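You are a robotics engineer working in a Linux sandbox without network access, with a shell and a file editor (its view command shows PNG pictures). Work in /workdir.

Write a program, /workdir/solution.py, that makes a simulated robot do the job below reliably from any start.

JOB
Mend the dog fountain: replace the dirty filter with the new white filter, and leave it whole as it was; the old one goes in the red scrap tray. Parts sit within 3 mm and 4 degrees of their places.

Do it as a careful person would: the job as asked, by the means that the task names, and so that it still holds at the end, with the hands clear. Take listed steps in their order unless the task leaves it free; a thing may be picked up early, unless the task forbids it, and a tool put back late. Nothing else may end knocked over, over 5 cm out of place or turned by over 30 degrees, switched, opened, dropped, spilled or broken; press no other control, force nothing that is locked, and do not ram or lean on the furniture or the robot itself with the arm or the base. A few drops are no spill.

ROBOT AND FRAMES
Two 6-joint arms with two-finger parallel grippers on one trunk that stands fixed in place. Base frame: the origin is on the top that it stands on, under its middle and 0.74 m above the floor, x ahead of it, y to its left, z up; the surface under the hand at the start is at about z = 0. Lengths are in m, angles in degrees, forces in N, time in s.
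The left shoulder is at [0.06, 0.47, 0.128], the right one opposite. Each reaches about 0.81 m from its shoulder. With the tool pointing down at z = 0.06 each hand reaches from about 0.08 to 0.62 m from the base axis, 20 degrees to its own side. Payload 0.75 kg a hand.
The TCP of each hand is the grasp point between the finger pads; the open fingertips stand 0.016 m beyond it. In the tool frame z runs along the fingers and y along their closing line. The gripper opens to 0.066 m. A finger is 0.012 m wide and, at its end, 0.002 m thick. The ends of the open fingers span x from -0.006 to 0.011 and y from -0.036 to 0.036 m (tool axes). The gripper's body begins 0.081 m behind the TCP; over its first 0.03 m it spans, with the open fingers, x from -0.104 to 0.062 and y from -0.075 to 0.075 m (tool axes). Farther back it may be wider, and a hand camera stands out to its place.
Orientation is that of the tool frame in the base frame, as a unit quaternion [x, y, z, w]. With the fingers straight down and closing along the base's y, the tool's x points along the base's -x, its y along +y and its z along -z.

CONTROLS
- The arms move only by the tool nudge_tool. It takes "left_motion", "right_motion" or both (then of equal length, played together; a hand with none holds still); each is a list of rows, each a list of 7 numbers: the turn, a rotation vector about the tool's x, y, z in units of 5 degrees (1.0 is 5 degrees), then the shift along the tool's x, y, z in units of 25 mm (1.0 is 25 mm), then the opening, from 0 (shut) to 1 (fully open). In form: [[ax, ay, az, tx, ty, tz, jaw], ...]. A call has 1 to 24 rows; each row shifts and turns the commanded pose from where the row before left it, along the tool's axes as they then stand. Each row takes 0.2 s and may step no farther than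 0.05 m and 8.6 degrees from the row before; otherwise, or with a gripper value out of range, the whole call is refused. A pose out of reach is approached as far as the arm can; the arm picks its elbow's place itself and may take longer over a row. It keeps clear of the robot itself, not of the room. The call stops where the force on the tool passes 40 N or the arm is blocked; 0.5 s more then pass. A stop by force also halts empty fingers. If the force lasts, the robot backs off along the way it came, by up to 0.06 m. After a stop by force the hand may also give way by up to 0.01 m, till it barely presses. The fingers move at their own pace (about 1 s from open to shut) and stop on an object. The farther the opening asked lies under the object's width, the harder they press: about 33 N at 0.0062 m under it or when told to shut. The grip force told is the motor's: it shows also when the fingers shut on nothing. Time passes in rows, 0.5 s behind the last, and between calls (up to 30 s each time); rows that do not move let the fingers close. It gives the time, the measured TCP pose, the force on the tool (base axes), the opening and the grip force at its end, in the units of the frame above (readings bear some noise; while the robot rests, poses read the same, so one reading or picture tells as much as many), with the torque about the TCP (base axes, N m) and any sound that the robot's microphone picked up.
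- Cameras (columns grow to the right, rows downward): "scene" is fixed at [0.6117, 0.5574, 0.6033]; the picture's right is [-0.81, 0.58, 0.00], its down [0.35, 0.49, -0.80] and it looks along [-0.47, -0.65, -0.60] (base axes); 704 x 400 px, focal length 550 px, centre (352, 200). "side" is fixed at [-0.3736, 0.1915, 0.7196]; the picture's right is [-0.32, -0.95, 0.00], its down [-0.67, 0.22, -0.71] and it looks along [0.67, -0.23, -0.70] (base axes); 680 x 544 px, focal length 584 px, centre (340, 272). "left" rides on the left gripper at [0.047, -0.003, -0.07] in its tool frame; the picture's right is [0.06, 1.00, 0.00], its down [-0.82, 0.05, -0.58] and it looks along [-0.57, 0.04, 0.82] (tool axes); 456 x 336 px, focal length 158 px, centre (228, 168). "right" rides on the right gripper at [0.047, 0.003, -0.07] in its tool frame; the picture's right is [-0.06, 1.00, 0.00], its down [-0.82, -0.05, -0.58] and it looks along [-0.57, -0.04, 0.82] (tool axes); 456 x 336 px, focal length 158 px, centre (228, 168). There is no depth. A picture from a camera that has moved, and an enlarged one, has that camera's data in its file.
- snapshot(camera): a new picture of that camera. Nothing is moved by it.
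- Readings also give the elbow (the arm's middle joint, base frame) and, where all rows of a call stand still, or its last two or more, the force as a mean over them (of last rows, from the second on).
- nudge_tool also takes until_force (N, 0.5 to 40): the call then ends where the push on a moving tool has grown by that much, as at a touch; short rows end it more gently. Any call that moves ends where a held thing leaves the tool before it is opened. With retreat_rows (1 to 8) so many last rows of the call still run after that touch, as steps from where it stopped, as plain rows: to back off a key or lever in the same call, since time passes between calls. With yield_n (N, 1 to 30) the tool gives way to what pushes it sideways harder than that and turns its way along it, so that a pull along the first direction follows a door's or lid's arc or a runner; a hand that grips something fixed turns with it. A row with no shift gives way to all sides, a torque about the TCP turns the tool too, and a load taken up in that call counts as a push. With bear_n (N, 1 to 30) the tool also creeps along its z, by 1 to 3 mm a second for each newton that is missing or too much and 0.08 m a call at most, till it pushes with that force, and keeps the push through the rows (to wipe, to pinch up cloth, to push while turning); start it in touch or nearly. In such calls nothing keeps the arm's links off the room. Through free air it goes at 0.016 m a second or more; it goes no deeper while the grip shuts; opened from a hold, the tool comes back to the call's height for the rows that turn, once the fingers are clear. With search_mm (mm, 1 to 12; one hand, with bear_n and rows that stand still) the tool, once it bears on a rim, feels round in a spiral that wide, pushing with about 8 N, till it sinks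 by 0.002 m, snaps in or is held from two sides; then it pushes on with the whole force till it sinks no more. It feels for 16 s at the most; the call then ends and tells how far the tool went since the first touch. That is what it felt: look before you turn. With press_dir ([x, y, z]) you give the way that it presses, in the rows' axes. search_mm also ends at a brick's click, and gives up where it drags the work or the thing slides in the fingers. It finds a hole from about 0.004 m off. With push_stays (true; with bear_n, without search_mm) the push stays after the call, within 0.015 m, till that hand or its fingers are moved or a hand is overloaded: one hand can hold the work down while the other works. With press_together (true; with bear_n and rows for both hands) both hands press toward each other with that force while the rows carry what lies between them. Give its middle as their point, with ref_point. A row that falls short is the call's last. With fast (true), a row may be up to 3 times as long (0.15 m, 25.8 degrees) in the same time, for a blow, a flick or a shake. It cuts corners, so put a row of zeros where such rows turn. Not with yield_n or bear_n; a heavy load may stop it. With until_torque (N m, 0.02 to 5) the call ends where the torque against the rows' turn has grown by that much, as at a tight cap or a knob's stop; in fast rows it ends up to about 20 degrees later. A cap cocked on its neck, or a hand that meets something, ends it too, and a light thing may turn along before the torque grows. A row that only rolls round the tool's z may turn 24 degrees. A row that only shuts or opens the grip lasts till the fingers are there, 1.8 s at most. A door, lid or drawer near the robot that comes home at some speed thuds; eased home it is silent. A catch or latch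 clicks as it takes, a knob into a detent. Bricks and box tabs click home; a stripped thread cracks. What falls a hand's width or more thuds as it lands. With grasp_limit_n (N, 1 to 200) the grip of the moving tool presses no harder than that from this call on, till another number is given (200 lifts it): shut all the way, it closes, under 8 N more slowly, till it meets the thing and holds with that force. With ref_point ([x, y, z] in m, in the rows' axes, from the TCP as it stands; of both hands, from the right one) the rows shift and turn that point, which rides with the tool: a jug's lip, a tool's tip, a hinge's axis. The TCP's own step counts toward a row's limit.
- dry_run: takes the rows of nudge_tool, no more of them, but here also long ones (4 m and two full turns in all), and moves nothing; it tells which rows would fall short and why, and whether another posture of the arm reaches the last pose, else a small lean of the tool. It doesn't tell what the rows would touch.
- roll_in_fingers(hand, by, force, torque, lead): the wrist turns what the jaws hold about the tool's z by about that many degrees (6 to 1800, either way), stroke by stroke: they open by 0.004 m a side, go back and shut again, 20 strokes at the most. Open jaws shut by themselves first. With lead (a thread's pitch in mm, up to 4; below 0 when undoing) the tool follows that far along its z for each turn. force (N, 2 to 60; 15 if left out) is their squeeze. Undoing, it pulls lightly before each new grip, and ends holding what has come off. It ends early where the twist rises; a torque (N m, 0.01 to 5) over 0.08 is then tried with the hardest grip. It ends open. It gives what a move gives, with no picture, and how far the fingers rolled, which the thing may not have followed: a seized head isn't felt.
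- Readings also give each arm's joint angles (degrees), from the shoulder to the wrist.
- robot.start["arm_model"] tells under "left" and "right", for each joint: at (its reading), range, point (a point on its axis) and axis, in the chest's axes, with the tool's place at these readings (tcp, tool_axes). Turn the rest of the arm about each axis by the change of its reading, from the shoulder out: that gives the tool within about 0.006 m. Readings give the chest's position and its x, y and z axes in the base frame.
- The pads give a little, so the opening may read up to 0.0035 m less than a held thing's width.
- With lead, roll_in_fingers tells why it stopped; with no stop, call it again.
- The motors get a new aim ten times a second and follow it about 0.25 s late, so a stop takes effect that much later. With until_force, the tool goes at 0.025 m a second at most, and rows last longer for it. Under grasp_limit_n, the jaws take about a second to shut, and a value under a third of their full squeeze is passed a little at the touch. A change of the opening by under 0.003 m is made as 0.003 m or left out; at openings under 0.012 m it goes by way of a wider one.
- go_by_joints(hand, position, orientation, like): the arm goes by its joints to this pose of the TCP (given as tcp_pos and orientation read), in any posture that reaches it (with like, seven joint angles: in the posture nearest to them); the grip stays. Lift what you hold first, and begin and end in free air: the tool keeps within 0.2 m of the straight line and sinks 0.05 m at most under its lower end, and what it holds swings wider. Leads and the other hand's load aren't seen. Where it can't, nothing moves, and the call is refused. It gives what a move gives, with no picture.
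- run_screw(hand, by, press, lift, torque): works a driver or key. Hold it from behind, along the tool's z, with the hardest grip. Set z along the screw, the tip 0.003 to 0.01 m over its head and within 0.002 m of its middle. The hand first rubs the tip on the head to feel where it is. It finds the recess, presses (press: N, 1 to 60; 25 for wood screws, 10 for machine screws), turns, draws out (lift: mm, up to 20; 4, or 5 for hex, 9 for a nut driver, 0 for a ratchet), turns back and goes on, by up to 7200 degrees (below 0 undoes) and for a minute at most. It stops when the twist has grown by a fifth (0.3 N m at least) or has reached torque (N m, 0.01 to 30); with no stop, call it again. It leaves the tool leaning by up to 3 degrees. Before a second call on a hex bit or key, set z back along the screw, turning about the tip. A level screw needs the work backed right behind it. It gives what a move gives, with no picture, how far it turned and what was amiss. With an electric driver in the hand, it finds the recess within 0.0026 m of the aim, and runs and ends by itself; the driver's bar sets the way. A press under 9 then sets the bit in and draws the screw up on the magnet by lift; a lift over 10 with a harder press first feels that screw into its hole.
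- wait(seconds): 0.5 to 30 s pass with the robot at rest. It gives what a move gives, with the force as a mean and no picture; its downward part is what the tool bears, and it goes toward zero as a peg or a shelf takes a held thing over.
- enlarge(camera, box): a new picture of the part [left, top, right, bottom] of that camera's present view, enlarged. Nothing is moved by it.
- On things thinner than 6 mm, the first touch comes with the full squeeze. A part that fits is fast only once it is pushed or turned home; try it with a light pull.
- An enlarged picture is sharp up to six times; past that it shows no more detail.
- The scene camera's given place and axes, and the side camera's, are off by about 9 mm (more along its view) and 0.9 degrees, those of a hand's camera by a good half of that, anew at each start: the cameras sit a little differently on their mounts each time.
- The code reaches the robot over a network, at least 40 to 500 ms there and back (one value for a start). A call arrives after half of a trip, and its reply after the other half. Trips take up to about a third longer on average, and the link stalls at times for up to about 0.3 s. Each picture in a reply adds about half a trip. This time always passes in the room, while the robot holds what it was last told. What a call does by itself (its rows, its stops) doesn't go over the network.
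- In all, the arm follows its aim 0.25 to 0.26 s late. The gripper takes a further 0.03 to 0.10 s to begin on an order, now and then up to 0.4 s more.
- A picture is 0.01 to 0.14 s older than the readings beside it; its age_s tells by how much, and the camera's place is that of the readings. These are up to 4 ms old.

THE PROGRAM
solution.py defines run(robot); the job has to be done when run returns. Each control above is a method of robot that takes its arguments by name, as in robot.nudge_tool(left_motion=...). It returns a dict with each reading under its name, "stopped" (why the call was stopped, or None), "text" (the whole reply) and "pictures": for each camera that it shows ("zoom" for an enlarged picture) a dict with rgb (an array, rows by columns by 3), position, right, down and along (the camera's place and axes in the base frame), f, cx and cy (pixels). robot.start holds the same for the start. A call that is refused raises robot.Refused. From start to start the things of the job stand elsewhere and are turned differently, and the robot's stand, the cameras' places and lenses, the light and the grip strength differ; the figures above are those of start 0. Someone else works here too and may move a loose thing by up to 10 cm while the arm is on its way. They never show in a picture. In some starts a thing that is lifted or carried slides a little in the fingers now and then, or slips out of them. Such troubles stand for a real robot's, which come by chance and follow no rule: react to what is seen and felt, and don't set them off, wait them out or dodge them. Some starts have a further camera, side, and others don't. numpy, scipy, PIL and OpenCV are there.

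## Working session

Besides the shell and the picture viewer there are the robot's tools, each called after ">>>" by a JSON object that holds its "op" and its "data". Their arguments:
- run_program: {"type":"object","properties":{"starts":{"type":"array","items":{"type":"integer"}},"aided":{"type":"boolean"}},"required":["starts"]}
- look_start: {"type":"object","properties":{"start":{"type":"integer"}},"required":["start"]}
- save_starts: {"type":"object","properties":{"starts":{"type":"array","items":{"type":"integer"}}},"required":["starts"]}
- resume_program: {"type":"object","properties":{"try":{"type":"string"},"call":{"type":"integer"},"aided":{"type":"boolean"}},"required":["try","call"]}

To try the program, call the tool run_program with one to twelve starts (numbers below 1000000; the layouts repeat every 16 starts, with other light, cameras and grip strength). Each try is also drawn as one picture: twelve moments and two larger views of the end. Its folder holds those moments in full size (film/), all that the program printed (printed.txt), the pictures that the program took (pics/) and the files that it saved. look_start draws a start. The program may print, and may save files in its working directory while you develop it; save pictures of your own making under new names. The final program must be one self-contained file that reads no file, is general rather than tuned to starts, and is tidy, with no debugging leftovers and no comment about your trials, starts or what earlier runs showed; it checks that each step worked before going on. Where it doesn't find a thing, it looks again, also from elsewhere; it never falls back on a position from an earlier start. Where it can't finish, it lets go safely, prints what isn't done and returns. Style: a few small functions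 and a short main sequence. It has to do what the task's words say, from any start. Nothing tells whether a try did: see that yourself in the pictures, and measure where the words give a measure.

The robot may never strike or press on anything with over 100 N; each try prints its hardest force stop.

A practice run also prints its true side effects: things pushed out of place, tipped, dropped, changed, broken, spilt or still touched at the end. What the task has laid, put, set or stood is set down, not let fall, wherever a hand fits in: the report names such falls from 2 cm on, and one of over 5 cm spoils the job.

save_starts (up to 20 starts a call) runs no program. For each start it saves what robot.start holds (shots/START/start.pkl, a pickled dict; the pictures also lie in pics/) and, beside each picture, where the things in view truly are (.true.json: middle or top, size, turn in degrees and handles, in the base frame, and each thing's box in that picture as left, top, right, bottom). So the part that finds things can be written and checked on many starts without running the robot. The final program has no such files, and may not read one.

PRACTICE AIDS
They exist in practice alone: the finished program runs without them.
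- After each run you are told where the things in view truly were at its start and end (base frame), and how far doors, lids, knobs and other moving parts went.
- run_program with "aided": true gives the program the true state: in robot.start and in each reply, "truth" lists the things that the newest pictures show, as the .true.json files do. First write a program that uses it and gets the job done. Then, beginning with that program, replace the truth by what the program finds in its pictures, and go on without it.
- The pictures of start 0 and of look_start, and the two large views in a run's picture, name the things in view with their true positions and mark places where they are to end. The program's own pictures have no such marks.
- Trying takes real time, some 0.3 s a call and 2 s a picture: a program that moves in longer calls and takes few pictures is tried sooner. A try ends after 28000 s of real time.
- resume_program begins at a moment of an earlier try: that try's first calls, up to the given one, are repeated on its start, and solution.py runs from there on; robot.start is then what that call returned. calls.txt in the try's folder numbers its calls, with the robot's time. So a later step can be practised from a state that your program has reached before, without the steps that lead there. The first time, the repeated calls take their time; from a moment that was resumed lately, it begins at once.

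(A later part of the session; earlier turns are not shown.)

>>> {"op": "run_program", "data": {"starts": [22,23,25,26,27,28,29,30,31,32], "aided": true}}

```text
start 22: the program ran to its end; ended at 300 s after 280 calls; force stops 0; side effects: none; picture: runs/025_start22/film.png
truly, at the start (base frame, m): dog fountain bowl middle [0.189, -0.042, 0.039], turned 81.0 degrees; white filter middle [0.126, 0.213, 0.018], turned 17.0 degrees; fountain drinking dish middle [0.189, -0.042, 0.075], turned 81.0 degrees; fountain spout middle [0.189, -0.042, 0.095], turned 81.0 degrees; fountain bell middle [0.189, -0.042, 0.13], turned 81.0 degrees; scrap tray top [0.013, 0.189, 0.004], turned 94.0 degrees; filter board middle [0.155, 0.19, 0.004], turned 90.0 degrees; red scrap tray middle [0.013, 0.189, 0.013], turned 94.0 degrees
truly, at the end (base frame, m): dog fountain bowl middle [0.189, -0.042, 0.039], turned 81.0 degrees; white filter middle [0.189, -0.043, 0.05], turned 13.0 degrees; fountain drinking dish middle [0.188, -0.042, 0.075], turned 78.0 degrees; fountain spout middle [0.189, -0.042, 0.095], turned 81.0 degrees; fountain bell middle [0.189, -0.042, 0.13], turned 85.0 degrees; dirty filter middle [0.018, 0.186, 0.014], turned 61.0 degrees; scrap tray top [0.013, 0.189, 0.004], turned 94.0 degrees; orange t-shirt middle [0.38, -0.561, 0.011], its own corners (two of the hem, then the upper outer ends) [[0.26, -0.585, 0.013], [0.262, -0.52, 0.009], [0.348, -0.491, 0.009], [0.347, -0.634, 0.011]], the middle of its top edge [0.255, -0.564, 0.008], 27% lying open
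sounds: ['pop', 'pop', 'snap', 'snap']

start 23: the program ran to its end; ended at 276 s after 269 calls; force stops 0; side effects: none; picture: runs/025_start23/film.png
truly, at the start (base frame, m): dog fountain bowl middle [0.172, -0.044, 0.039], turned 96.0 degrees; white filter middle [0.179, 0.227, 0.017], turned 50.0 degrees; fountain drinking dish middle [0.172, -0.044, 0.075], turned 96.0 degrees; fountain spout middle [0.172, -0.044, 0.095], turned 96.0 degrees; fountain bell middle [0.172, -0.044, 0.13], turned 96.0 degrees; scrap tray top [0.014, 0.18, 0.004], turned 92.0 degrees; filter board middle [0.153, 0.164, 0.004], turned 94.0 degrees; red scrap tray middle [0.014, 0.18, 0.013], turned 92.0 degrees
truly, at the end (base frame, m): dog fountain bowl middle [0.171, -0.045, 0.039], turned 96.0 degrees; white filter middle [0.172, -0.047, 0.05], turned 34.0 degrees; fountain drinking dish middle [0.171, -0.045, 0.075], turned 99.0 degrees; fountain spout middle [0.171, -0.045, 0.095], turned 98.0 degrees; fountain bell middle [0.171, -0.045, 0.13], turned 95.0 degrees; dirty filter middle [0.018, 0.173, 0.014], turned 78.0 degrees; scrap tray top [0.014, 0.18, 0.004], turned 92.0 degrees; orange t-shirt middle [0.38, -0.561, 0.011], its own corners (two of the hem, then the upper outer ends) [[0.26, -0.585, 0.013], [0.262, -0.52, 0.009], [0.348, -0.491, 0.009], [0.347, -0.634, 0.011]], the middle of its top edge [0.255, -0.564, 0.008], 27% lying open
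sounds: ['pop', 'pop', 'snap', 'snap']

start 25: the program ran to its end; ended at 353 s after 291 calls; force stops 0; side effects: none; picture: runs/025_start25/film.png
truly, at the start (base frame, m): dog fountain bowl middle [0.213, -0.129, 0.039], turned 61.0 degrees; white filter middle [0.19, 0.147, 0.018], turned -82.0 degrees; fountain drinking dish middle [0.213, -0.129, 0.075], turned 61.0 degrees; fountain spout middle [0.213, -0.129, 0.095], turned 61.0 degrees; fountain bell middle [0.213, -0.129, 0.13], turned 61.0 degrees; scrap tray top [0.014, 0.206, 0.004], turned 84.0 degrees; filter board middle [0.153, 0.171, 0.004], turned 88.0 degrees; orange t-shirt middle [0.38, -0.561, 0.011], its own corners (two of the hem, then the upper outer ends) [[0.26, -0.585, 0.013], [0.262, -0.52, 0.009], [0.348, -0.491, 0.009], [0.347, -0.634, 0.011]], the middle of its top edge [0.255, -0.564, 0.008], 27% lying open; red scrap tray middle [0.014, 0.206, 0.013], turned 84.0 degrees
truly, at the end (base frame, m): dog fountain bowl middle [0.213, -0.129, 0.039], turned 61.0 degrees; white filter middle [0.212, -0.129, 0.05], turned -93.0 degrees; fountain drinking dish middle [0.212, -0.129, 0.075], turned 69.0 degrees; fountain spout middle [0.213, -0.129, 0.095], turned 70.0 degrees; fountain bell middle [0.213, -0.129, 0.13], turned 56.0 degrees; dirty filter middle [0.006, 0.199, 0.014], turned 31.0 degrees; scrap tray top [0.014, 0.206, 0.004], turned 84.0 degrees; orange t-shirt middle [0.38, -0.561, 0.011], its own corners (two of the hem, then the upper outer ends) [[0.26, -0.585, 0.013], [0.262, -0.52, 0.009], [0.348, -0.491, 0.009], [0.347, -0.634, 0.011]], the middle of its top edge [0.255, -0.564, 0.008], 27% lying open
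sounds: ['pop', 'pop', 'snap', 'snap']

start 26: the program ran to its end; ended at 318 s after 387 calls; force stops 0; side effects: none; picture: runs/025_start26/film.png
truly, at the start (base frame, m): dog fountain bowl middle [0.184, -0.079, 0.039], turned 77.0 degrees; white filter middle [0.222, 0.131, 0.015], turned -171.0 degrees; fountain drinking dish middle [0.184, -0.079, 0.075], turned 77.0 degrees; fountain bell middle [0.184, -0.079, 0.13], turned 77.0 degrees; scrap tray top [0.014, 0.206, 0.004], turned 85.0 degrees; filter board middle [0.155, 0.19, 0.004], turned 90.0 degrees; red scrap tray middle [0.014, 0.206, 0.013], turned 85.0 degrees
truly, at the end (base frame, m): dog fountain bowl middle [0.411, -0.158, 0.039], turned 42.0 degrees; white filter middle [0.222, 0.131, 0.015], turned -171.0 degrees; fountain drinking dish middle [0.412, -0.157, 0.075], turned 38.0 degrees; fountain spout middle [0.411, -0.157, 0.094], turned 42.0 degrees; fountain bell middle [0.266, -0.264, 0.013], turned 54.0 degrees; scrap tray top [0.014, 0.206, 0.004], turned 85.0 degrees; orange t-shirt middle [0.38, -0.561, 0.011], its own corners (two of the hem, then the upper outer ends) [[0.26, -0.585, 0.013], [0.262, -0.52, 0.009], [0.348, -0.491, 0.009], [0.347, -0.634, 0.011]], the middle of its top edge [0.255, -0.564, 0.008], 27% lying open
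[27 26s] TEXT heard: pop, pop
[52 56s] STOPPED stopped in row 2 (right hand): the held thing left the tool; the commanded pose is now the measured one
[52 56s] bowl=[184, -81, 39]/0 white=[222, 131, 15]/13 dish=[184, -82, 75]/0 bell=[266, -264, 13]/0 tray=[14, 206, 13]/0 spout=[184, -81, 94]/0
Trouble: the dish slipped out of the fingers.
[120 116s] bowl=[411, -158, 39]/0 white=[222, 131, 15]/13 dish=[412, -157, 75]/0 bell=[266, -264, 13]/0 tray=[14, 206, 13]/0 spout=[411, -157, 94]/0
Trouble: the bowl is nowhere to be seen.
[157 144s] bowl=[411, -158, 39]/0 white=[222, 131, 15]/13 dish=[412, -157, 75]/0 bell=[266, -264, 13]/0 tray=[14, 206, 13]/0 spout=[411, -157, 94]/0
Trouble: the bowl is nowhere to be seen.
[195 172s] bowl=[411, -158, 39]/0 white=[222, 131, 15]/13 dish=[412, -157, 75]/0 bell=[266, -264, 13]/0 tray=[14, 206, 13]/0 spout=[411, -157, 94]/0
Trouble: the bowl is nowhere to be seen.
[233 200s] bowl=[411, -158, 39]/0 white=[222, 131, 15]/13 dish=[412, -157, 75]/0 bell=[266, -264, 13]/0 tray=[14, 206, 13]/0 spout=[411, -157, 94]/0
Trouble: the bowl is nowhere to be seen.
[272 229s] bowl=[411, -158, 39]/0 white=[222, 131, 15]/13 dish=[412, -157, 75]/0 bell=[266, -264, 13]/0 tray=[14, 206, 13]/0 spout=[411, -157, 94]/0
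Trouble: the bowl is nowhere to be seen.
[310 258s] bowl=[411, -158, 39]/0 white=[222, 131, 15]/13 dish=[412, -157, 75]/0 bell=[266, -264, 13]/0 tray=[14, 206, 13]/0 spout=[411, -157, 94]/0
Trouble: the bowl is nowhere to be seen.
[348 287s] bowl=[411, -158, 39]/0 white=[222, 131, 15]/13 dish=[412, -157, 75]/0 bell=[266, -264, 13]/0 tray=[14, 206, 13]/0 spout=[411, -157, 94]/0
Trouble: the bowl is nowhere to be seen.
[385 315s] bowl=[411, -158, 39]/0 white=[222, 131, 15]/13 dish=[412, -157, 75]/0 bell=[266, -264, 13]/0 tray=[14, 206, 13]/0 spout=[411, -157, 94]/0
Trouble: the bowl is nowhere to be seen.
Not done: put the dirty filter in the tray; put the white filter in; put the dish back and press its spout home; press the bell back on
sounds: ['pop, pop', 'snap']

start 27: the program ran to its end; ended at 91 s after 97 calls; force stops 0; side effects: fountain bell is still touched; picture: runs/025_start27/film.png
truly, at the start (base frame, m): dog fountain bowl middle [0.14, -0.114, 0.039], turned -61.0 degrees; white filter middle [0.239, -0.261, 0.017], turned -147.0 degrees; fountain drinking dish middle [0.14, -0.114, 0.075], turned -61.0 degrees; fountain spout middle [0.14, -0.114, 0.095], turned -61.0 degrees; fountain bell middle [0.14, -0.114, 0.13], turned -61.0 degrees; scrap tray top [0.418, -0.129, 0.004], turned -31.0 degrees; filter board middle [0.308, -0.244, 0.004], turned -45.0 degrees; dog fountain leaflet middle [0.276, 0.164, 0.133], turned -45.0 degrees
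truly, at the end (base frame, m): dog fountain bowl middle [0.14, -0.114, 0.039], turned -61.0 degrees; white filter middle [0.239, -0.261, 0.017], turned -147.0 degrees; fountain drinking dish middle [0.14, -0.114, 0.075], turned -61.0 degrees; fountain spout middle [0.14, -0.114, 0.095], turned -61.0 degrees; fountain bell middle [-0.049, -0.137, 0.17], turned -39.0 degrees; scrap tray top [0.418, -0.129, 0.004], turned -31.0 degrees; dog fountain leaflet middle [0.276, 0.164, 0.133], turned -45.0 degrees; filter board middle [0.308, -0.244, 0.004], turned -45.0 degrees
 -137, 170]/1 tray=[418, -129, 13]/0
Trouble: the right hand does not get to its place.
[57 55s] bowl=[140, -114, 39]/0 white=[239, -261, 17]/16 dish=[140, -114, 75]/0 spout=[140, -114, 95]/0 bell=[-49, -137, 170]/1 tray=[418, -129, 13]/0
Trouble: the right hand does not get to its place.
[61 58s] bowl=[140, -114, 39]/0 white=[239, -261, 17]/16 dish=[140, -114, 75]/0 spout=[140, -114, 95]/0 bell=[-49, -137, 170]/1 tray=[418, -129, 13]/0
Trouble: the right hand does not get to its place.
[65 62s] bowl=[140, -114, 39]/0 white=[239, -261, 17]/16 dish=[140, -114, 75]/0 spout=[140, -114, 95]/0 bell=[-49, -137, 170]/1 tray=[418, -129, 13]/0
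Trouble: the right hand does not get to its place.
Not done: take the bell off; take the dish off; put the dirty filter in the tray; put the white filter in; put the dish back and press its spout home; press the bell back on
[69 66s] bowl=[140, -114, 39]/0 white=[239, -261, 17]/16 dish=[140, -114, 75]/0 spout=[140, -114, 95]/0 bell=[-49, -137, 170]/1 tray=[418, -129, 13]/0
Trouble: the right hand does not get to its place.
[73 69s] bowl=[140, -114, 39]/0 white=[239, -261, 17]/16 dish=[140, -114, 75]/0 spout=[140, -114, 95]/0 bell=[-49, -137, 170]/1 tray=[418, -129, 13]/0
Trouble: the right hand does not get to its place.
[77 73s] bowl=[140, -114, 39]/0 white=[239, -261, 17]/16 dish=[140, -114, 75]/0 spout=[140, -114, 95]/0 bell=[-49, -137, 170]/1 tray=[418, -129, 13]/0
Trouble: the right hand does not get to its place.
[81 76s] bowl=[140, -114, 39]/0 white=[239, -261, 17]/16 dish=[140, -114, 75]/0 spout=[140, -114, 95]/0 bell=[-49, -137, 170]/1 tray=[418, -129, 13]/0
Trouble: the right hand does not get to its place.
[85 80s] bowl=[140, -114, 39]/0 white=[239, -261, 17]/16 dish=[140, -114, 75]/0 spout=[140, -114, 95]/0 bell=[-49, -137, 170]/1 tray=[418, -129, 13]/0
Trouble: the right hand does not get to its place.
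[89 84s] bowl=[140, -114, 39]/0 white=[239, -261, 17]/16 dish=[140, -114, 75]/0 spout=[140, -114, 95]/0 bell=[-49, -137, 170]/1 tray=[418, -129, 13]/0
Trouble: the right hand does not get to its place.
[93 87s] bowl=[140, -114, 39]/0 white=[239, -261, 17]/16 dish=[140, -114, 75]/0 spout=[140, -114, 95]/0 bell=[-49, -137, 170]/1 tray=[418, -129, 13]/0
Trouble: the right hand does not get to its place.
[97 91s] bowl=[140, -114, 39]/0 white=[239, -261, 17]/16 dish=[140, -114, 75]/0 spout=[140, -114, 95]/0 bell=[-49, -137, 170]/1 tray=[418, -129, 13]/0
Trouble: the right hand does not get to its place.
sounds: ['pop']

start 28: the program ran to its end; ended at 256 s after 263 calls; force stops 0; side effects: none; picture: runs/025_start28/film.png
truly, at the start (base frame, m): dog fountain bowl middle [0.187, -0.057, 0.039], turned -57.0 degrees; white filter middle [0.37, -0.347, 0.018], turned -12.0 degrees; fountain drinking dish middle [0.187, -0.057, 0.075], turned -57.0 degrees; fountain spout middle [0.187, -0.057, 0.095], turned -57.0 degrees; fountain bell middle [0.187, -0.057, 0.13], turned -57.0 degrees; scrap tray top [0.455, -0.195, 0.004], turned -51.0 degrees; filter board middle [0.371, -0.314, 0.004], turned -46.0 degrees; red scrap tray middle [0.455, -0.195, 0.013], turned -51.0 degrees; dog fountain leaflet middle [0.48, 0.04, 0.133], turned -45.0 degrees
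truly, at the end (base frame, m): dog fountain bowl middle [0.187, -0.057, 0.039], turned -57.0 degrees; white filter middle [0.187, -0.056, 0.05], turned 40.0 degrees; fountain drinking dish middle [0.188, -0.056, 0.075], turned -57.0 degrees; fountain spout middle [0.187, -0.057, 0.095], turned -60.0 degrees; fountain bell middle [0.187, -0.057, 0.13], turned -62.0 degrees; dirty filter middle [0.47, -0.183, 0.014], turned -96.0 degrees; scrap tray top [0.455, -0.195, 0.004], turned -51.0 degrees; filter board middle [0.371, -0.314, 0.004], turned -46.0 degrees
sounds: ['pop', 'pop', 'snap', 'snap']

start 29: the program ran to its end; ended at 327 s after 294 calls; force stops 0; side effects: none; picture: runs/025_start29/film.png
truly, at the start (base frame, m): dog fountain bowl middle [0.207, 0.005, 0.039], turned 102.0 degrees; white filter middle [0.147, 0.232, 0.018], turned -8.0 degrees; fountain drinking dish middle [0.207, 0.005, 0.075], turned 102.0 degrees; fountain spout middle [0.207, 0.005, 0.095], turned 102.0 degrees; fountain bell middle [0.207, 0.005, 0.13], turned 102.0 degrees; scrap tray top [0.019, 0.202, 0.004], turned 92.0 degrees; filter board middle [0.155, 0.19, 0.004], turned 90.0 degrees; red scrap tray middle [0.019, 0.202, 0.013], turned 92.0 degrees
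truly, at the end (base frame, m): dog fountain bowl middle [0.207, 0.005, 0.039], turned 102.0 degrees; white filter middle [0.207, 0.004, 0.05], turned -12.0 degrees; fountain drinking dish middle [0.206, 0.004, 0.075], turned 103.0 degrees; fountain spout middle [0.207, 0.005, 0.095], turned 101.0 degrees; fountain bell middle [0.207, 0.005, 0.13], turned 107.0 degrees; dirty filter middle [0.016, 0.193, 0.014], turned 75.0 degrees; scrap tray top [0.019, 0.202, 0.004], turned 92.0 degrees; orange t-shirt middle [0.38, -0.561, 0.011], its own corners (two of the hem, then the upper outer ends) [[0.26, -0.585, 0.013], [0.262, -0.52, 0.009], [0.348, -0.491, 0.009], [0.347, -0.634, 0.011]], the middle of its top edge [0.255, -0.564, 0.008], 27% lying open
sounds: ['pop', 'pop', 'snap', 'snap']

start 30: the program ran to its end; ended at 364 s after 274 calls; force stops 0; side effects: none; picture: runs/025_start30/film.png
truly, at the start (base frame, m): dog fountain bowl middle [0.195, 0.017, 0.039], turned 96.0 degrees; white filter middle [0.194, 0.252, 0.017], turned 119.0 degrees; fountain drinking dish middle [0.195, 0.017, 0.075], turned 96.0 degrees; fountain spout middle [0.195, 0.017, 0.095], turned 96.0 degrees; fountain bell middle [0.195, 0.017, 0.13], turned 96.0 degrees; scrap tray top [0.006, 0.148, 0.004], turned 93.0 degrees; orange t-shirt middle [0.38, -0.561, 0.011], its own corners (two of the hem, then the upper outer ends) [[0.26, -0.585, 0.013], [0.262, -0.52, 0.009], [0.348, -0.491, 0.009], [0.347, -0.634, 0.011]], the middle of its top edge [0.255, -0.564, 0.008], 27% lying open; filter board middle [0.155, 0.19, 0.004], turned 90.0 degrees; red scrap tray middle [0.006, 0.148, 0.013], turned 93.0 degrees
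truly, at the end (base frame, m): dog fountain bowl middle [0.194, 0.017, 0.039], turned 96.0 degrees; white filter middle [0.194, 0.016, 0.05], turned 108.0 degrees; fountain drinking dish middle [0.193, 0.017, 0.075], turned 102.0 degrees; fountain spout middle [0.194, 0.017, 0.095], turned 101.0 degrees; fountain bell middle [0.194, 0.017, 0.13], turned 93.0 degrees; dirty filter middle [0.001, 0.145, 0.014], turned 69.0 degrees; scrap tray top [0.006, 0.148, 0.004], turned 93.0 degrees; orange t-shirt middle [0.38, -0.561, 0.011], its own corners (two of the hem, then the upper outer ends) [[0.26, -0.585, 0.013], [0.262, -0.52, 0.009], [0.348, -0.491, 0.009], [0.347, -0.634, 0.011]], the middle of its top edge [0.255, -0.564, 0.008], 27% lying open
sounds: ['pop', 'pop', 'snap', 'snap']

start 31: the program ran to its end; ended at 280 s after 271 calls; force stops 0; side effects: none; picture: runs/025_start31/film.png
truly, at the start (base frame, m): dog fountain bowl middle [0.229, -0.068, 0.039], turned -57.0 degrees; white filter middle [0.365, -0.363, 0.018], turned 134.0 degrees; fountain drinking dish middle [0.229, -0.068, 0.075], turned -57.0 degrees; fountain spout middle [0.229, -0.068, 0.095], turned -57.0 degrees; fountain bell middle [0.229, -0.068, 0.13], turned -57.0 degrees; scrap tray top [0.481, -0.224, 0.004], turned -43.0 degrees; filter board middle [0.367, -0.302, 0.004], turned -42.0 degrees; red scrap tray middle [0.481, -0.224, 0.013], turned -43.0 degrees
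truly, at the end (base frame, m): dog fountain bowl middle [0.229, -0.068, 0.039], turned -57.0 degrees; white filter middle [0.229, -0.067, 0.05], turned -177.0 degrees; fountain drinking dish middle [0.23, -0.068, 0.075], turned -58.0 degrees; fountain spout middle [0.229, -0.068, 0.095], turned -63.0 degrees; fountain bell middle [0.229, -0.068, 0.13], turned -59.0 degrees; dirty filter middle [0.48, -0.221, 0.014], turned -94.0 degrees; scrap tray top [0.481, -0.224, 0.004], turned -43.0 degrees; filter board middle [0.367, -0.302, 0.004], turned -42.0 degrees
sounds: ['pop', 'pop', 'snap', 'snap']

start 32: the program ran to its end; ended at 360 s after 292 calls; force stops 0; side effects: none; picture: runs/025_start32/film.png
truly, at the start (base frame, m): dog fountain bowl middle [0.198, -0.1, 0.039], turned 129.0 degrees; white filter middle [0.139, 0.256, 0.016], turned -132.0 degrees; fountain drinking dish middle [0.198, -0.1, 0.075], turned 129.0 degrees; fountain spout middle [0.198, -0.1, 0.095], turned 129.0 degrees; fountain bell middle [0.198, -0.1, 0.13], turned 129.0 degrees; scrap tray top [0.011, 0.194, 0.004], turned 91.0 degrees; filter board middle [0.146, 0.192, 0.004], turned 93.0 degrees; red scrap tray middle [0.011, 0.194, 0.013], turned 91.0 degrees
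truly, at the end (base frame, m): dog fountain bowl middle [0.197, -0.101, 0.039], turned 129.0 degrees; white filter middle [0.198, -0.102, 0.05], turned -137.0 degrees; fountain drinking dish middle [0.197, -0.101, 0.075], turned 138.0 degrees; fountain spout middle [0.197, -0.101, 0.095], turned 139.0 degrees; fountain bell middle [0.197, -0.101, 0.13], turned 132.0 degrees; dirty filter middle [0.012, 0.188, 0.014], turned 94.0 degrees; scrap tray top [0.016, 0.191, 0.004], turned 91.0 degrees; orange t-shirt middle [0.38, -0.561, 0.011], its own corners (two of the hem, then the upper outer ends) [[0.26, -0.585, 0.013], [0.262, -0.52, 0.009], [0.348, -0.491, 0.009], [0.347, -0.634, 0.011]], the middle of its top edge [0.255, -0.564, 0.008], 27% lying open
[52 69s] STOPPED stopped in row 6 (right hand): the held thing left the tool; the commanded pose is now the measured one
[52 69s] bowl=[197, -101, 39]/0 white=[139, 256, 16]/14 dish=[197, -101, 75]/0 spout=[197, -100, 98]/1 bell=[401, -109, 13]/0 tray=[11, 194, 13]/0
Trouble: the dish slipped out of the fingers.
sounds: ['pop', 'pop', 'snap', 'snap']
```

```bash
cd /workdir; grep -v '    \. ' runs/025_start26/log.txt | cut -c1-220 | head -90
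```

```text
[2 6s] > search  white filter
[2 6s] > sight  scene white filter
[4 6s]       fit#0 white filter [214.7 140.2   8.3] ax[12.1 -1. ] s1.00 moved [-7.3  1.2  3.3] -true [-5.2  9.   3.1] tilt 13
[4 6s] < sight [214.7 140.2   8.3] ax[12.1 -1. ] s1.00
[4 6s] < search [214.7 140.2   8.3] ax[12.1 -1. ] s1.00
[4 6s] > search  scrap tray
[4 6s] > sight  scene scrap tray
[5 6s] < sight [ 24. 211.   0.] ax[0. 0.] s0.83
[5 6s] < search [ 24. 211.   0.] ax[0. 0.] s0.83
[5 6s] > search  dish
[5 6s] > sight  scene dish
[7 6s]       fit#1 dish [184.4 -71.3  57. ] ax[-0.1  0.2] s1.00 moved [ 4.4 -3.3 -5. ] -true [ 0.4  7.7 -5. ] tilt 0
[7 6s] < sight [184.4 -71.3  57. ] ax[-0.1  0.2] s1.00
[7 6s] < search [184.4 -71.3  57. ] ax[-0.1  0.2] s1.00
[7 6s] > survey  right dish
[9 10s]       fit#2 dish [187.4 -84.   63.8] ax[-0.3  0.3] s1.00 moved [  3.  -12.7   6.8] -true [ 3.4 -4.9  1.8] tilt 0
[11 10s]       fit#3 dish [186.7 -81.1  62.5] ax[-0.3  0.3] s1.00 moved [-0.7  2.9 -1.3] -true [ 2.6 -2.   0.5] tilt 0
[11 10s] < survey ([186.  -80.4  62.5] ax[0. 0.] s1.00, array([-3.6,  1.6,  1.5]), array([ 0.3, -0.2, -0. ]))
[11 10s] > free_spot  right bell
[17 16s] > free_spot  right dish
[17 16s] < free_spot [ 411. -161.    0.]
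[17 16s] < free_spot [ 261. -266.    0.]
[17 16s] > pick_up  right bell
[19 19s]       fit#4 bell [185.7 -80.3 116.8] ax[0.4 0.6] s0.97 moved [-0.3  0.1 -1.2] -true [ 1.8 -1.2 -0.2] tilt 0
[21 21s]       fit#5 bell [185.8 -79.4 116.9] ax[0.2 0.6] s0.94 moved [0.1 0.9 0.1] -true [ 1.9 -0.3 -0.1] tilt 0
[23 22s]       fit#6 bell [185.4 -78.8 117.8] ax[ 0.  -0.3] s0.84 moved [-0.4  0.6  0.9] -true [1.4 0.1 0.8] tilt 0
[26 24s]       fit#7 bell [185.3 -78.8 118.2] ax[ 0.1 -0.8] s0.91 moved [-0.2  0.   0.4] -true [1.3 0.  1.2] tilt 0
[27 26s] TEXT heard: pop, pop
[28 27s] TEXT heard: snap
[28 27s] < pick_up ([ 4.2 -0.3 18.3] ax[ 0.9 -0. ] s0.00, 0.0515, 0)
[28 27s] > carry right [ 261. -266.    0.] 0.15449004569553568
[30 29s]       fit#8 bell [ 261.4 -260.1  158.1] ax[-0.9 -2. ] s0.97 moved [1.6 1.1 0.2] -true [ 1.2 -1.6  0.1] tilt 2
[30 29s] < carry ([ 2.3 -0.7 18.1] ax[1.7 0.6] s0.00, 0.0515)
[30 29s] > touch_down right [ 261.  -266.     0.5]
[33 36s] ~
[33 36s] < touch_down (array([ 5.4,  2.2, -0.9]), [1.9, 0.9, 2.3])
[33 36s] > let_go  right
[35 39s] < let_go bowl=[184, -79, 39]/0 white=[222, 131, 15]/13 dish=[184, -79, 75]/0 bell=[266, -264, 13]/0 tray=[14, 206, 13]/0 spout=[184, -79, 94]/0
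[36 41s] > free_spot  right dish
[36 41s] < free_spot [ 411. -161.    0.]
[36 41s] > pick_up  right dish
[38 43s]       fit#9 dish [185.6 -79.9  61.9] ax[-0.   0.1] s1.00 moved [-0.3  0.6 -0.5] -true [ 1.6 -0.8 -0.1] tilt 0
[41 46s]       fit#10 dish [185.5 -79.4  62.2] ax[-0.  0.] s1.00 moved [-0.1  0.4  0.2] -true [ 1.5 -0.4  0.2] tilt 0
[43 47s]       fit#11 dish [184.9 -79.1  62.1] ax[-0.2 -0. ] s0.92 moved [-0.6  0.4 -0.1] -true [ 0.9 -0.1  0.1] tilt 0
[49 52s]       fit#12 dish [184.4 -78.8  62.3] ax[-0.  0.] s1.00 moved [-0.5  0.3  0.3] -true [1.4 0.3 0.3] tilt 0
[51 55s] < pick_up ([ 4.5 -0.4 31.8] ax[-0.1 -0.1] s0.00, 0.0378, 0)
[51 55s] > carry right [ 411. -161.    0.] 0.10349004569553569
[52 56s] STOPPED stopped in row 2 (right hand): the held thing left the tool; the commanded pose is now the measured one
[52 56s] TROUBLE the dish slipped out of the fingers
[52 56s] bowl=[184, -81, 39]/0 white=[222, 131, 15]/13 dish=[184, -82, 75]/0 bell=[266, -264, 13]/0 tray=[14, 206, 13]/0 spout=[184, -81, 94]/0
[54 59s] > free_spot  right dish
[54 59s] < free_spot [ 411. -161.    0.]
[54 59s] > pick_up  right dish
[55 59s]       fit#13 dish [186.  -82.8  61.9] ax[-0.2  0. ] s0.95 moved [ 1.4 -7.5 61.9] -true [ 2.  -0.8 -0.1] tilt 0
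[58 61s]       fit#14 dish [185.8 -82.5  62. ] ax[-0.1 -0. ] s0.96 moved [-0.3  0.3  0. ] -true [ 1.7 -0.5 -0. ] tilt 0
[63 65s]       fit#15 dish [185.  -82.3  61.9] ax[-0.1  0. ] s0.91 moved [-0.8  0.1 -0. ] -true [ 1.  -0.3 -0.1] tilt 0
[68 69s]       fit#16 dish [185.  -82.1  61.8] ax[-0.  0.] s0.89 moved [ 0.   0.2 -0.1] -true [ 1.  -0.1 -0.2] tilt 0
[71 73s] < pick_up ([ 3.8 -0.4 31.8] ax[ 0.  -0.2] s0.00, 0.0374, 0)
[71 73s] > carry right [ 411. -161.    0.] 0.10349004569553569
[74 77s]       fit#17 dish [ 407.8 -157.4  112.5] ax[-0.4 -3.8] s0.70 moved [ 0.4  0.4 -0.1] -true [ 0.7 -1.3 -0.5] tilt 4
[74 77s] < carry ([ 3.2 -0.5 32. ] ax[ 2.  -0.1] s0.00, 0.0374)
[74 77s] > touch_down right [ 411.  -161.     0.5]
[77 80s] ~
[78 81s] ~
[78 81s] < touch_down (array([ 1.8,  4. , 60.3]), [0.3, -0.6, 0.5])
[78 81s] > let_go  right
[80 84s] < let_go bowl=[411, -158, 39]/0 white=[222, 131, 15]/13 dish=[412, -157, 75]/0 bell=[266, -264, 13]/0 tray=[14, 206, 13]/0 spout=[411, -157, 94]/0
[82 89s] > survey  left bowl
[84 93s]       fit#18 bowl [186.  -80.4   0.5] ax[0. 0.] s0.00 moved [0. 0. 0.] -true [-225.    77.6    0.5] tilt 0
[84 93s] > sight  left bowl
[86 93s]       fit#19 bowl [ -93. -125.    0.] ax[0. 0.] s0.00 moved [0. 0. 0.] -true [-504.   33.    0.] tilt 0
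[87 93s]       fit#20 bowl [  81. -377.    0.] ax[0. 0.] s0.00 moved [0. 0. 0.] -true [-330. -219.    0.] tilt 0
[88 93s]       fit#21 bowl [543. -17.   0.] ax[0. 0.] s0.00 moved [0. 0. 0.] -true [132. 141.   0.] tilt 0
[88 93s] < sight None
[88 93s] > search  bowl
[88 93s] > sight  scene bowl
[90 93s]       fit#22 bowl [300. 274.   0.] ax[0. 0.] s0.00 moved [0. 0. 0.] -true [-111.  432.    0.] tilt 0
[91 93s]       fit#23 bowl [  48. -416.    0.] ax[0. 0.] s0.00 moved [0. 0. 0.] -true [-363. -258.    0.] tilt 0
[92 93s]       fit#24 bowl [-171.  -68.    0.] ax[0. 0.] s0.00 moved [0. 0. 0.] -true [-582.   90.    0.] tilt 0
[93 93s]       fit#25 bowl [ 357. -701.    0.] ax[0. 0.] s0.00 moved [0. 0. 0.] -true [ -54. -543.    0.] tilt 0
[94 93s]       fit#26 bowl [ 375. -101.    0.] ax[0. 0.] s0.00 moved [0. 0. 0.] -true [-36.  57.   0.] tilt 0
[95 93s]       fit#27 bowl [-171. -179.    0.] ax[0. 0.] s0.00 moved [0. 0. 0.] -true [-582.  -21.    0.] tilt 0
[95 93s] < sight None
[95 93s] > sight  side bowl
[97 93s]       fit#28 bowl [ 411. -149.    0.] ax[0. 0.] s0.00 moved [0. 0. 0.] -true [0. 9. 0.] tilt 0
[98 93s]       fit#29 bowl [ 96. 415.   0.] ax[0. 0.] s0.00 moved [0. 0. 0.] -true [-315.  573.    0.] tilt 0
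[99 93s]       fit#30 bowl [-297.  343.    0.] ax[0. 0.] s0.00 moved [0. 0. 0.] -true [-708.  501.    0.] tilt 0
[100 93s]       fit#31 bowl [48. 22.  0.] ax[0. 0.] s0.00 moved [0. 0. 0.] -true [-363.  180.    0.] tilt 0
[101 93s]       fit#32 bowl [636. 307.   0.] ax[0. 0.] s0.00 moved [0. 0. 0.] -true [225. 465.   0.] tilt 0
[102 93s]       fit#33 bowl [621. 382.   0.] ax[0. 0.] s0.00 moved [0. 0. 0.] -true [210. 540.   0.] tilt 0
```

View /workdir/runs/025_start26/film.png

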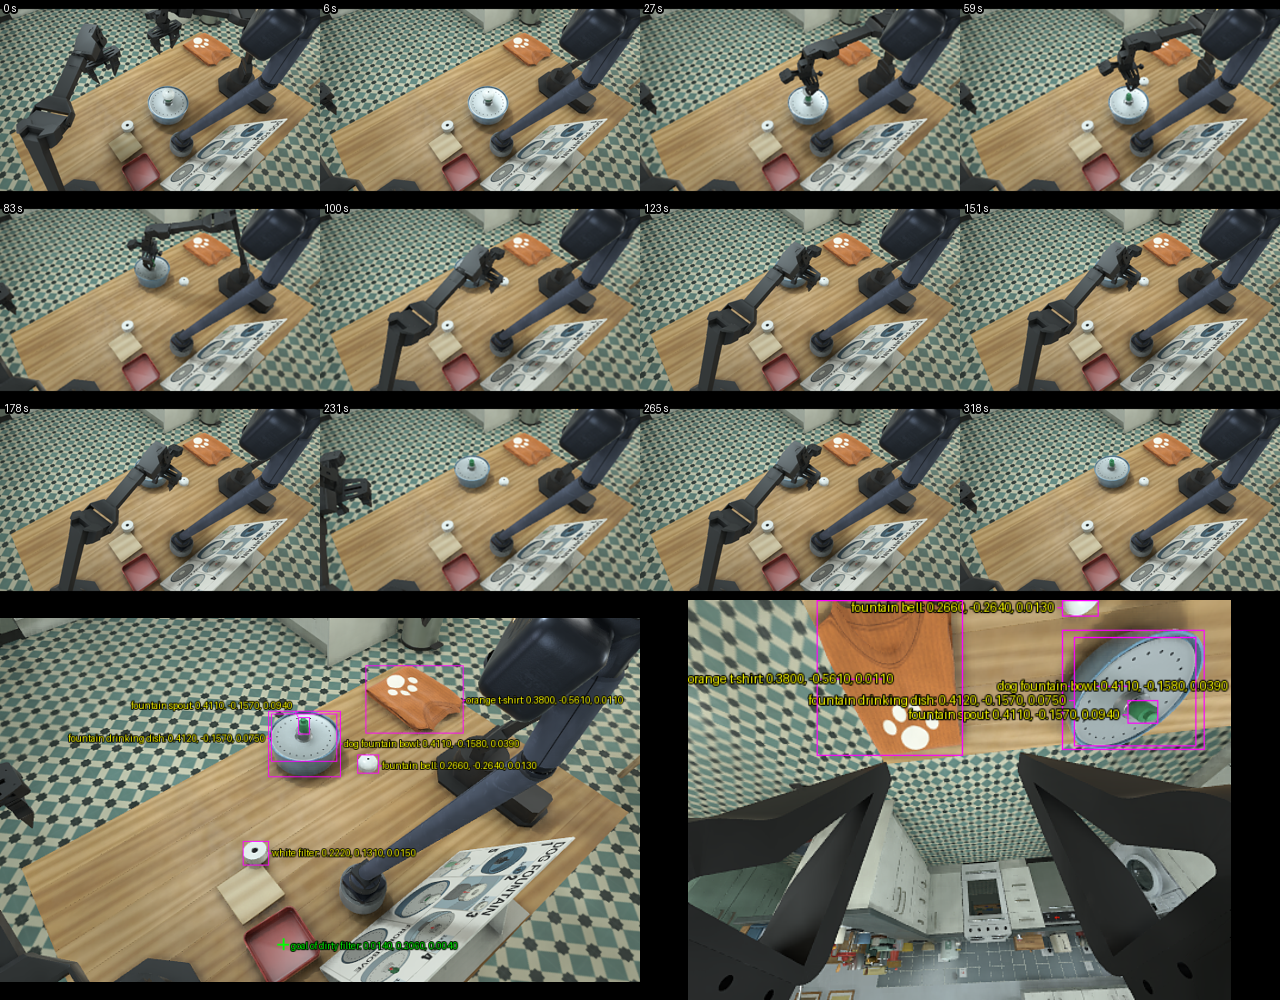

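```bash
cd /workdir; cat dev/hooks.py; cat dev/rv.py; cat dev/e_head.py; cat dev/mont.py
```

```text
# ---- development hooks
import pickle, traceback, time
np.set_printoptions(precision=1, suppress=True, linewidth=200)
Pose.__repr__ = lambda p: f"{np.round(p.foot*1000,1)} ax{np.round(np.degrees(p.axis[:2]),1)} s{p.score:.2f}"
Part.__repr__ = lambda p: p.name
Hand.__repr__ = Camera.__repr__ = lambda p: p.name
Bench.__repr__ = lambda p: ''
STATE = {'n': 0, 't': 0, 'truth': {}, 'recs': [], 'pic': None, 'lines': [], 'rep': None}
def log(*a): STATE['lines'].append(f"[{STATE['n']} {STATE['t']:.0f}s] " + ' '.join(map(str, a)))
def say(*a): log(*a); print(STATE['lines'][-1][:230])
NAMES = {'bell': 'fountain bell', 'dish': 'fountain drinking dish', 'bowl': 'dog fountain bowl', 'white filter': 'white filter', 'dirty filter': 'dirty filter'}
def truths(): return ' '.join(f"{k.split()[0] if 'filter' in k else k.split()[-1]}={np.round(np.array(t['centre'])*1000).astype(int).tolist()}/{t.get('tilt')}" for k, t in STATE['truth'].items() if k in list(NAMES.values()) + ['fountain spout', 'red scrap tray'])
def recorded(f):
    def g(view, part, guess, *a, **k):
        result = f(view, part, guess, *a, **k); pose = result or Pose(guess.foot, guess.axis)
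        t = STATE['truth'].get(NAMES[part.name]); extra = ''
        if t: extra = f"-true {np.round((pose.at(t['size'][2]/2)-t['centre'])*1000,1)} tilt {t['tilt']}"
        log(f'      fit#{len(STATE["recs"])}', part.name, pose, 'moved', (pose.foot - guess.foot) * 1000, extra)
        STATE['recs'].append(dict(n=STATE['n'], part=part.name, rings=len(part.rings), guess=(guess.foot, guess.axis), pose=(pose.foot, pose.axis, pose.score), truth=dict(STATE['truth']), args=(a, k),
            origin=view.origin, axes=view.axes, f=view.f, centre=view.centre, clear=np.packbits(view.clear > 0), png=cv2.imencode('.png', STATE['pic'][..., ::-1])[1]))
        return result
    return g
fit = recorded(fit)
def traced(f, after=None):
    def g(*a, **k):
        log('>', f.__name__, *[x * 1000 if isinstance(x, np.ndarray) else x for x in a])
        r = f(*a, **k)
        if after: log('<', f.__name__, after(r, *a))
        return r
    return g
force = lambda h: h.reading[h.name + '_contact_force']
for _n, _a in dict(pick_up=lambda r, b, h, p: (h.grip, h.opening, h.lean), touch_down=lambda r, h, s, *a: ((h.load.foot - s) * 1000, force(h)), put_on_peg=None, press_home=None, push_down=lambda r, h: (h.heard_snap, h.opening), glide=lambda r, h, f, *a: ((h.load.foot - f) * 1000, force(h), truths().split(NAMES[h.held.name].split()[0 if 'filter' in h.held.name else -1] + '=')[-1][:22]), carry=lambda r, h, *a: (h.grip, h.opening),
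                   let_go=lambda *a: truths()).items():
    globals()[_n] = traced(globals()[_n], _a)
for _n, _a in dict(search=lambda r, b, p: b.places[p], sight=lambda r, *a: r, free_spot=lambda r, *a: r * 1000, survey=lambda r, b, h, p: (r, h.mount * 1000, h.droop.as_rotvec(degrees=True))).items():
    setattr(Bench, _n, traced(getattr(Bench, _n), _a))
def _trouble(self, text): Exception.__init__(self, text); log('TROUBLE', text); say(truths())
Trouble.__init__ = _trouble
class Spy:
    def __init__(s, r): s.r = r; s.start = r.start; s.Refused = r.Refused; s.note(r.start)
    def note(s, rep):
        STATE['t'] = rep.get('t', STATE['t'])
        for t in rep.get('truth', []): STATE['truth'][t['name']] = t
        for p in rep.get('pictures', {}).values(): STATE['pic'] = p['rgb']
    def __getattr__(s, k):
        def f(**kw):
            rep = getattr(s.r, k)(**kw); STATE['n'] += 1; s.note(rep)
            if k == 'nudge_tool':
                h = 'left' if 'left_motion' in kw else 'right'; m = np.array(kw[h + '_motion'])
                log('        .', h[0], len(m), m[:, 3:6].sum(0) * 25, '->', np.array(rep[h + '_tcp_pos']) * 1000, rep[h + '_contact_force'], rep[h + '_grip_width'], kw.get('until_force', ''))
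            if rep.get('stopped'): (log('~') if 'as was asked' in rep['stopped'] else say('STOPPED', rep['stopped'][:150]))
            for l in rep.get('text', '').splitlines():
                if any(w in l for w in ('heard', 'slid', 'short')): (log if l in ('heard: pop', 'heard: snap', 'heard: snap, snap') or 'short by 0.0' in l else say)('TEXT', l)
            return rep
        return f
_run = run
def run(robot):
    try: _run(Spy(robot))
    except Exception: print(traceback.format_exc()[-900:])
    print('sounds:', [l.split('heard: ')[1] for l in STATE['lines'] if 'heard: ' in l])
    open('log.txt', 'w').write('\n'.join(STATE['lines']) + '\n')
    pickle.dump(STATE['recs'], open('recs.pkl', 'wb'))
import sys, pickle, os
from lib1 import *
from PIL import Image, ImageDraw
np.set_printoptions(precision=1, suppress=True, linewidth=200)
Pose.__repr__ = lambda p: f"{np.round(p.foot*1000,1)} ax{np.round(np.degrees(p.axis[:2]),1)} s{p.score:.2f}"
def recs(run): return pickle.load(open(f'/workdir/runs/{run}/recs.pkl', 'rb'))
def load(r):
    rgb = np.ascontiguousarray(cv2.imdecode(r['png'], 1)[..., ::-1])
    v = View(dict(rgb=rgb, position=r['origin'], right=r['axes'][0], down=r['axes'][1], along=r['axes'][2], f=r['f'], cx=r['centre'][0] + .5, cy=r['centre'][1] + .5))
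    v.clear = np.float32(np.unpackbits(r['clear'])[:rgb[..., 0].size].reshape(rgb.shape[:2]))
    part = {'bell': BELL, 'dish': DISH, 'white filter': NEW_FILTER, 'dirty filter': OLD_FILTER, 'bowl': BOWL}[r['part']]
    return v, rgb, part, Pose(*r['guess']), Pose(*r['pose'])
def draw(v, rgb, items, text='', w=560):
    k = w / rgb.shape[1]; im = Image.fromarray(rgb).resize((w, int(rgb.shape[0] * k)), Image.LANCZOS); d = ImageDraw.Draw(im)
    for part, pose, col in items:
        P = v.project(part.edges(v, pose)[0])
        for (x, y), c in zip((P + .5) * k, sample(v.clear, P)):
            if abs(x) < 1e4 and abs(y) < 1e4: d.ellipse([x - .9, y - .9, x + .9, y + .9], fill=col if c > .99 else (90, 90, 90))
    d.text((3, 3), text, fill=(255, 255, 0)); return im
def sheet(ims, cols=3):
    w, h = max(i.width for i in ims), max(i.height for i in ims)
    S = Image.new('RGB', (w * min(cols, len(ims)), h * ((len(ims) + cols - 1) // cols)))
    for i, m in enumerate(ims): S.paste(m, (i % cols * w, i // cols * h))
    S.save('/tmp/a.png')
if __name__ == '__main__':
    ims = []
    for a in sys.argv[1:]:
        if '_' in a: R = recs(a); continue
        v, rgb, part, g, p = load(R[int(a)])
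        ims.append(draw(v, rgb, [(part, g, (0, 255, 0)), (part, p, (255, 0, 255))], f'{a} {p}'))
    sheet(ims)
import numpy as np
from scipy.spatial.transform import Rotation as R
np.set_printoptions(precision=1, suppress=True, linewidth=220)
class E:
    def __init__(s, robot, H, names=('fountain bell','fountain spout')):
        s.robot=robot; s.H=H; s.r=robot.start; s.names=names
        sh=np.array([0.06,0.47*(1 if H=='left' else -1),0]); s.p0=np.array(s.r[H+'_tcp_pos']); rad=(s.p0-sh)*[1,1,0]; rad/=np.linalg.norm(rad)
        s.B=np.array([rad,np.cross([0,0,1],rad),[0,0,1]]); s.R0=R.from_quat(s.r[H+'_orientation']); s.jaw=0.0
    def show(s, tag):
        r=s.r; H=s.H
        T={t['name']:t for t in s.robot.snapshot(camera=H).get('truth',[])}
        print(tag, s.B@(np.array(r[H+'_tcp_pos'])-s.p0)*1000, s.B@(R.from_quat(r[H+'_orientation'])*s.R0.inv()).as_rotvec(degrees=True), 'F', s.B@r[H+'_contact_force'], (r.get('stopped') or '')[30:90],
              [l for l in r['text'].splitlines() if 'heard' in l], [(np.round(np.array(T[n]['centre'])*1000).tolist(),T[n]['tilt']) for n in s.names if n in T])
    def go(s, tag, *moves, **kw):
        rows=[[0,0,0,*map(float,s.R0.inv().apply(np.array(m)@s.B)/25),s.jaw] for m in moves]
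        s.r=s.robot.nudge_tool(**{s.H+'_motion':rows},**kw); s.show(tag)
import sys,os
from PIL import Image, ImageDraw
if os.path.exists('/tmp/a.png'): os.remove('/tmp/a.png')
cols=int(sys.argv[1]); fs=sys.argv[2:]
w=int(os.environ.get('W',456)); h=int(w*336/456)
W=Image.new('RGB',(w*cols,h*((len(fs)+cols-1)//cols)))
for i,f in enumerate(fs):
    m=Image.open(f).convert('RGB'); k=min(w/m.width,h/m.height); m=m.resize((int(m.width*k),int(m.height*k)),Image.LANCZOS)
    ImageDraw.Draw(m).text((3,3),f.split('/')[-1],fill=(255,255,0))
    W.paste(m,((i%cols)*w,(i//cols)*h))
W.save('/tmp/a.png')
```

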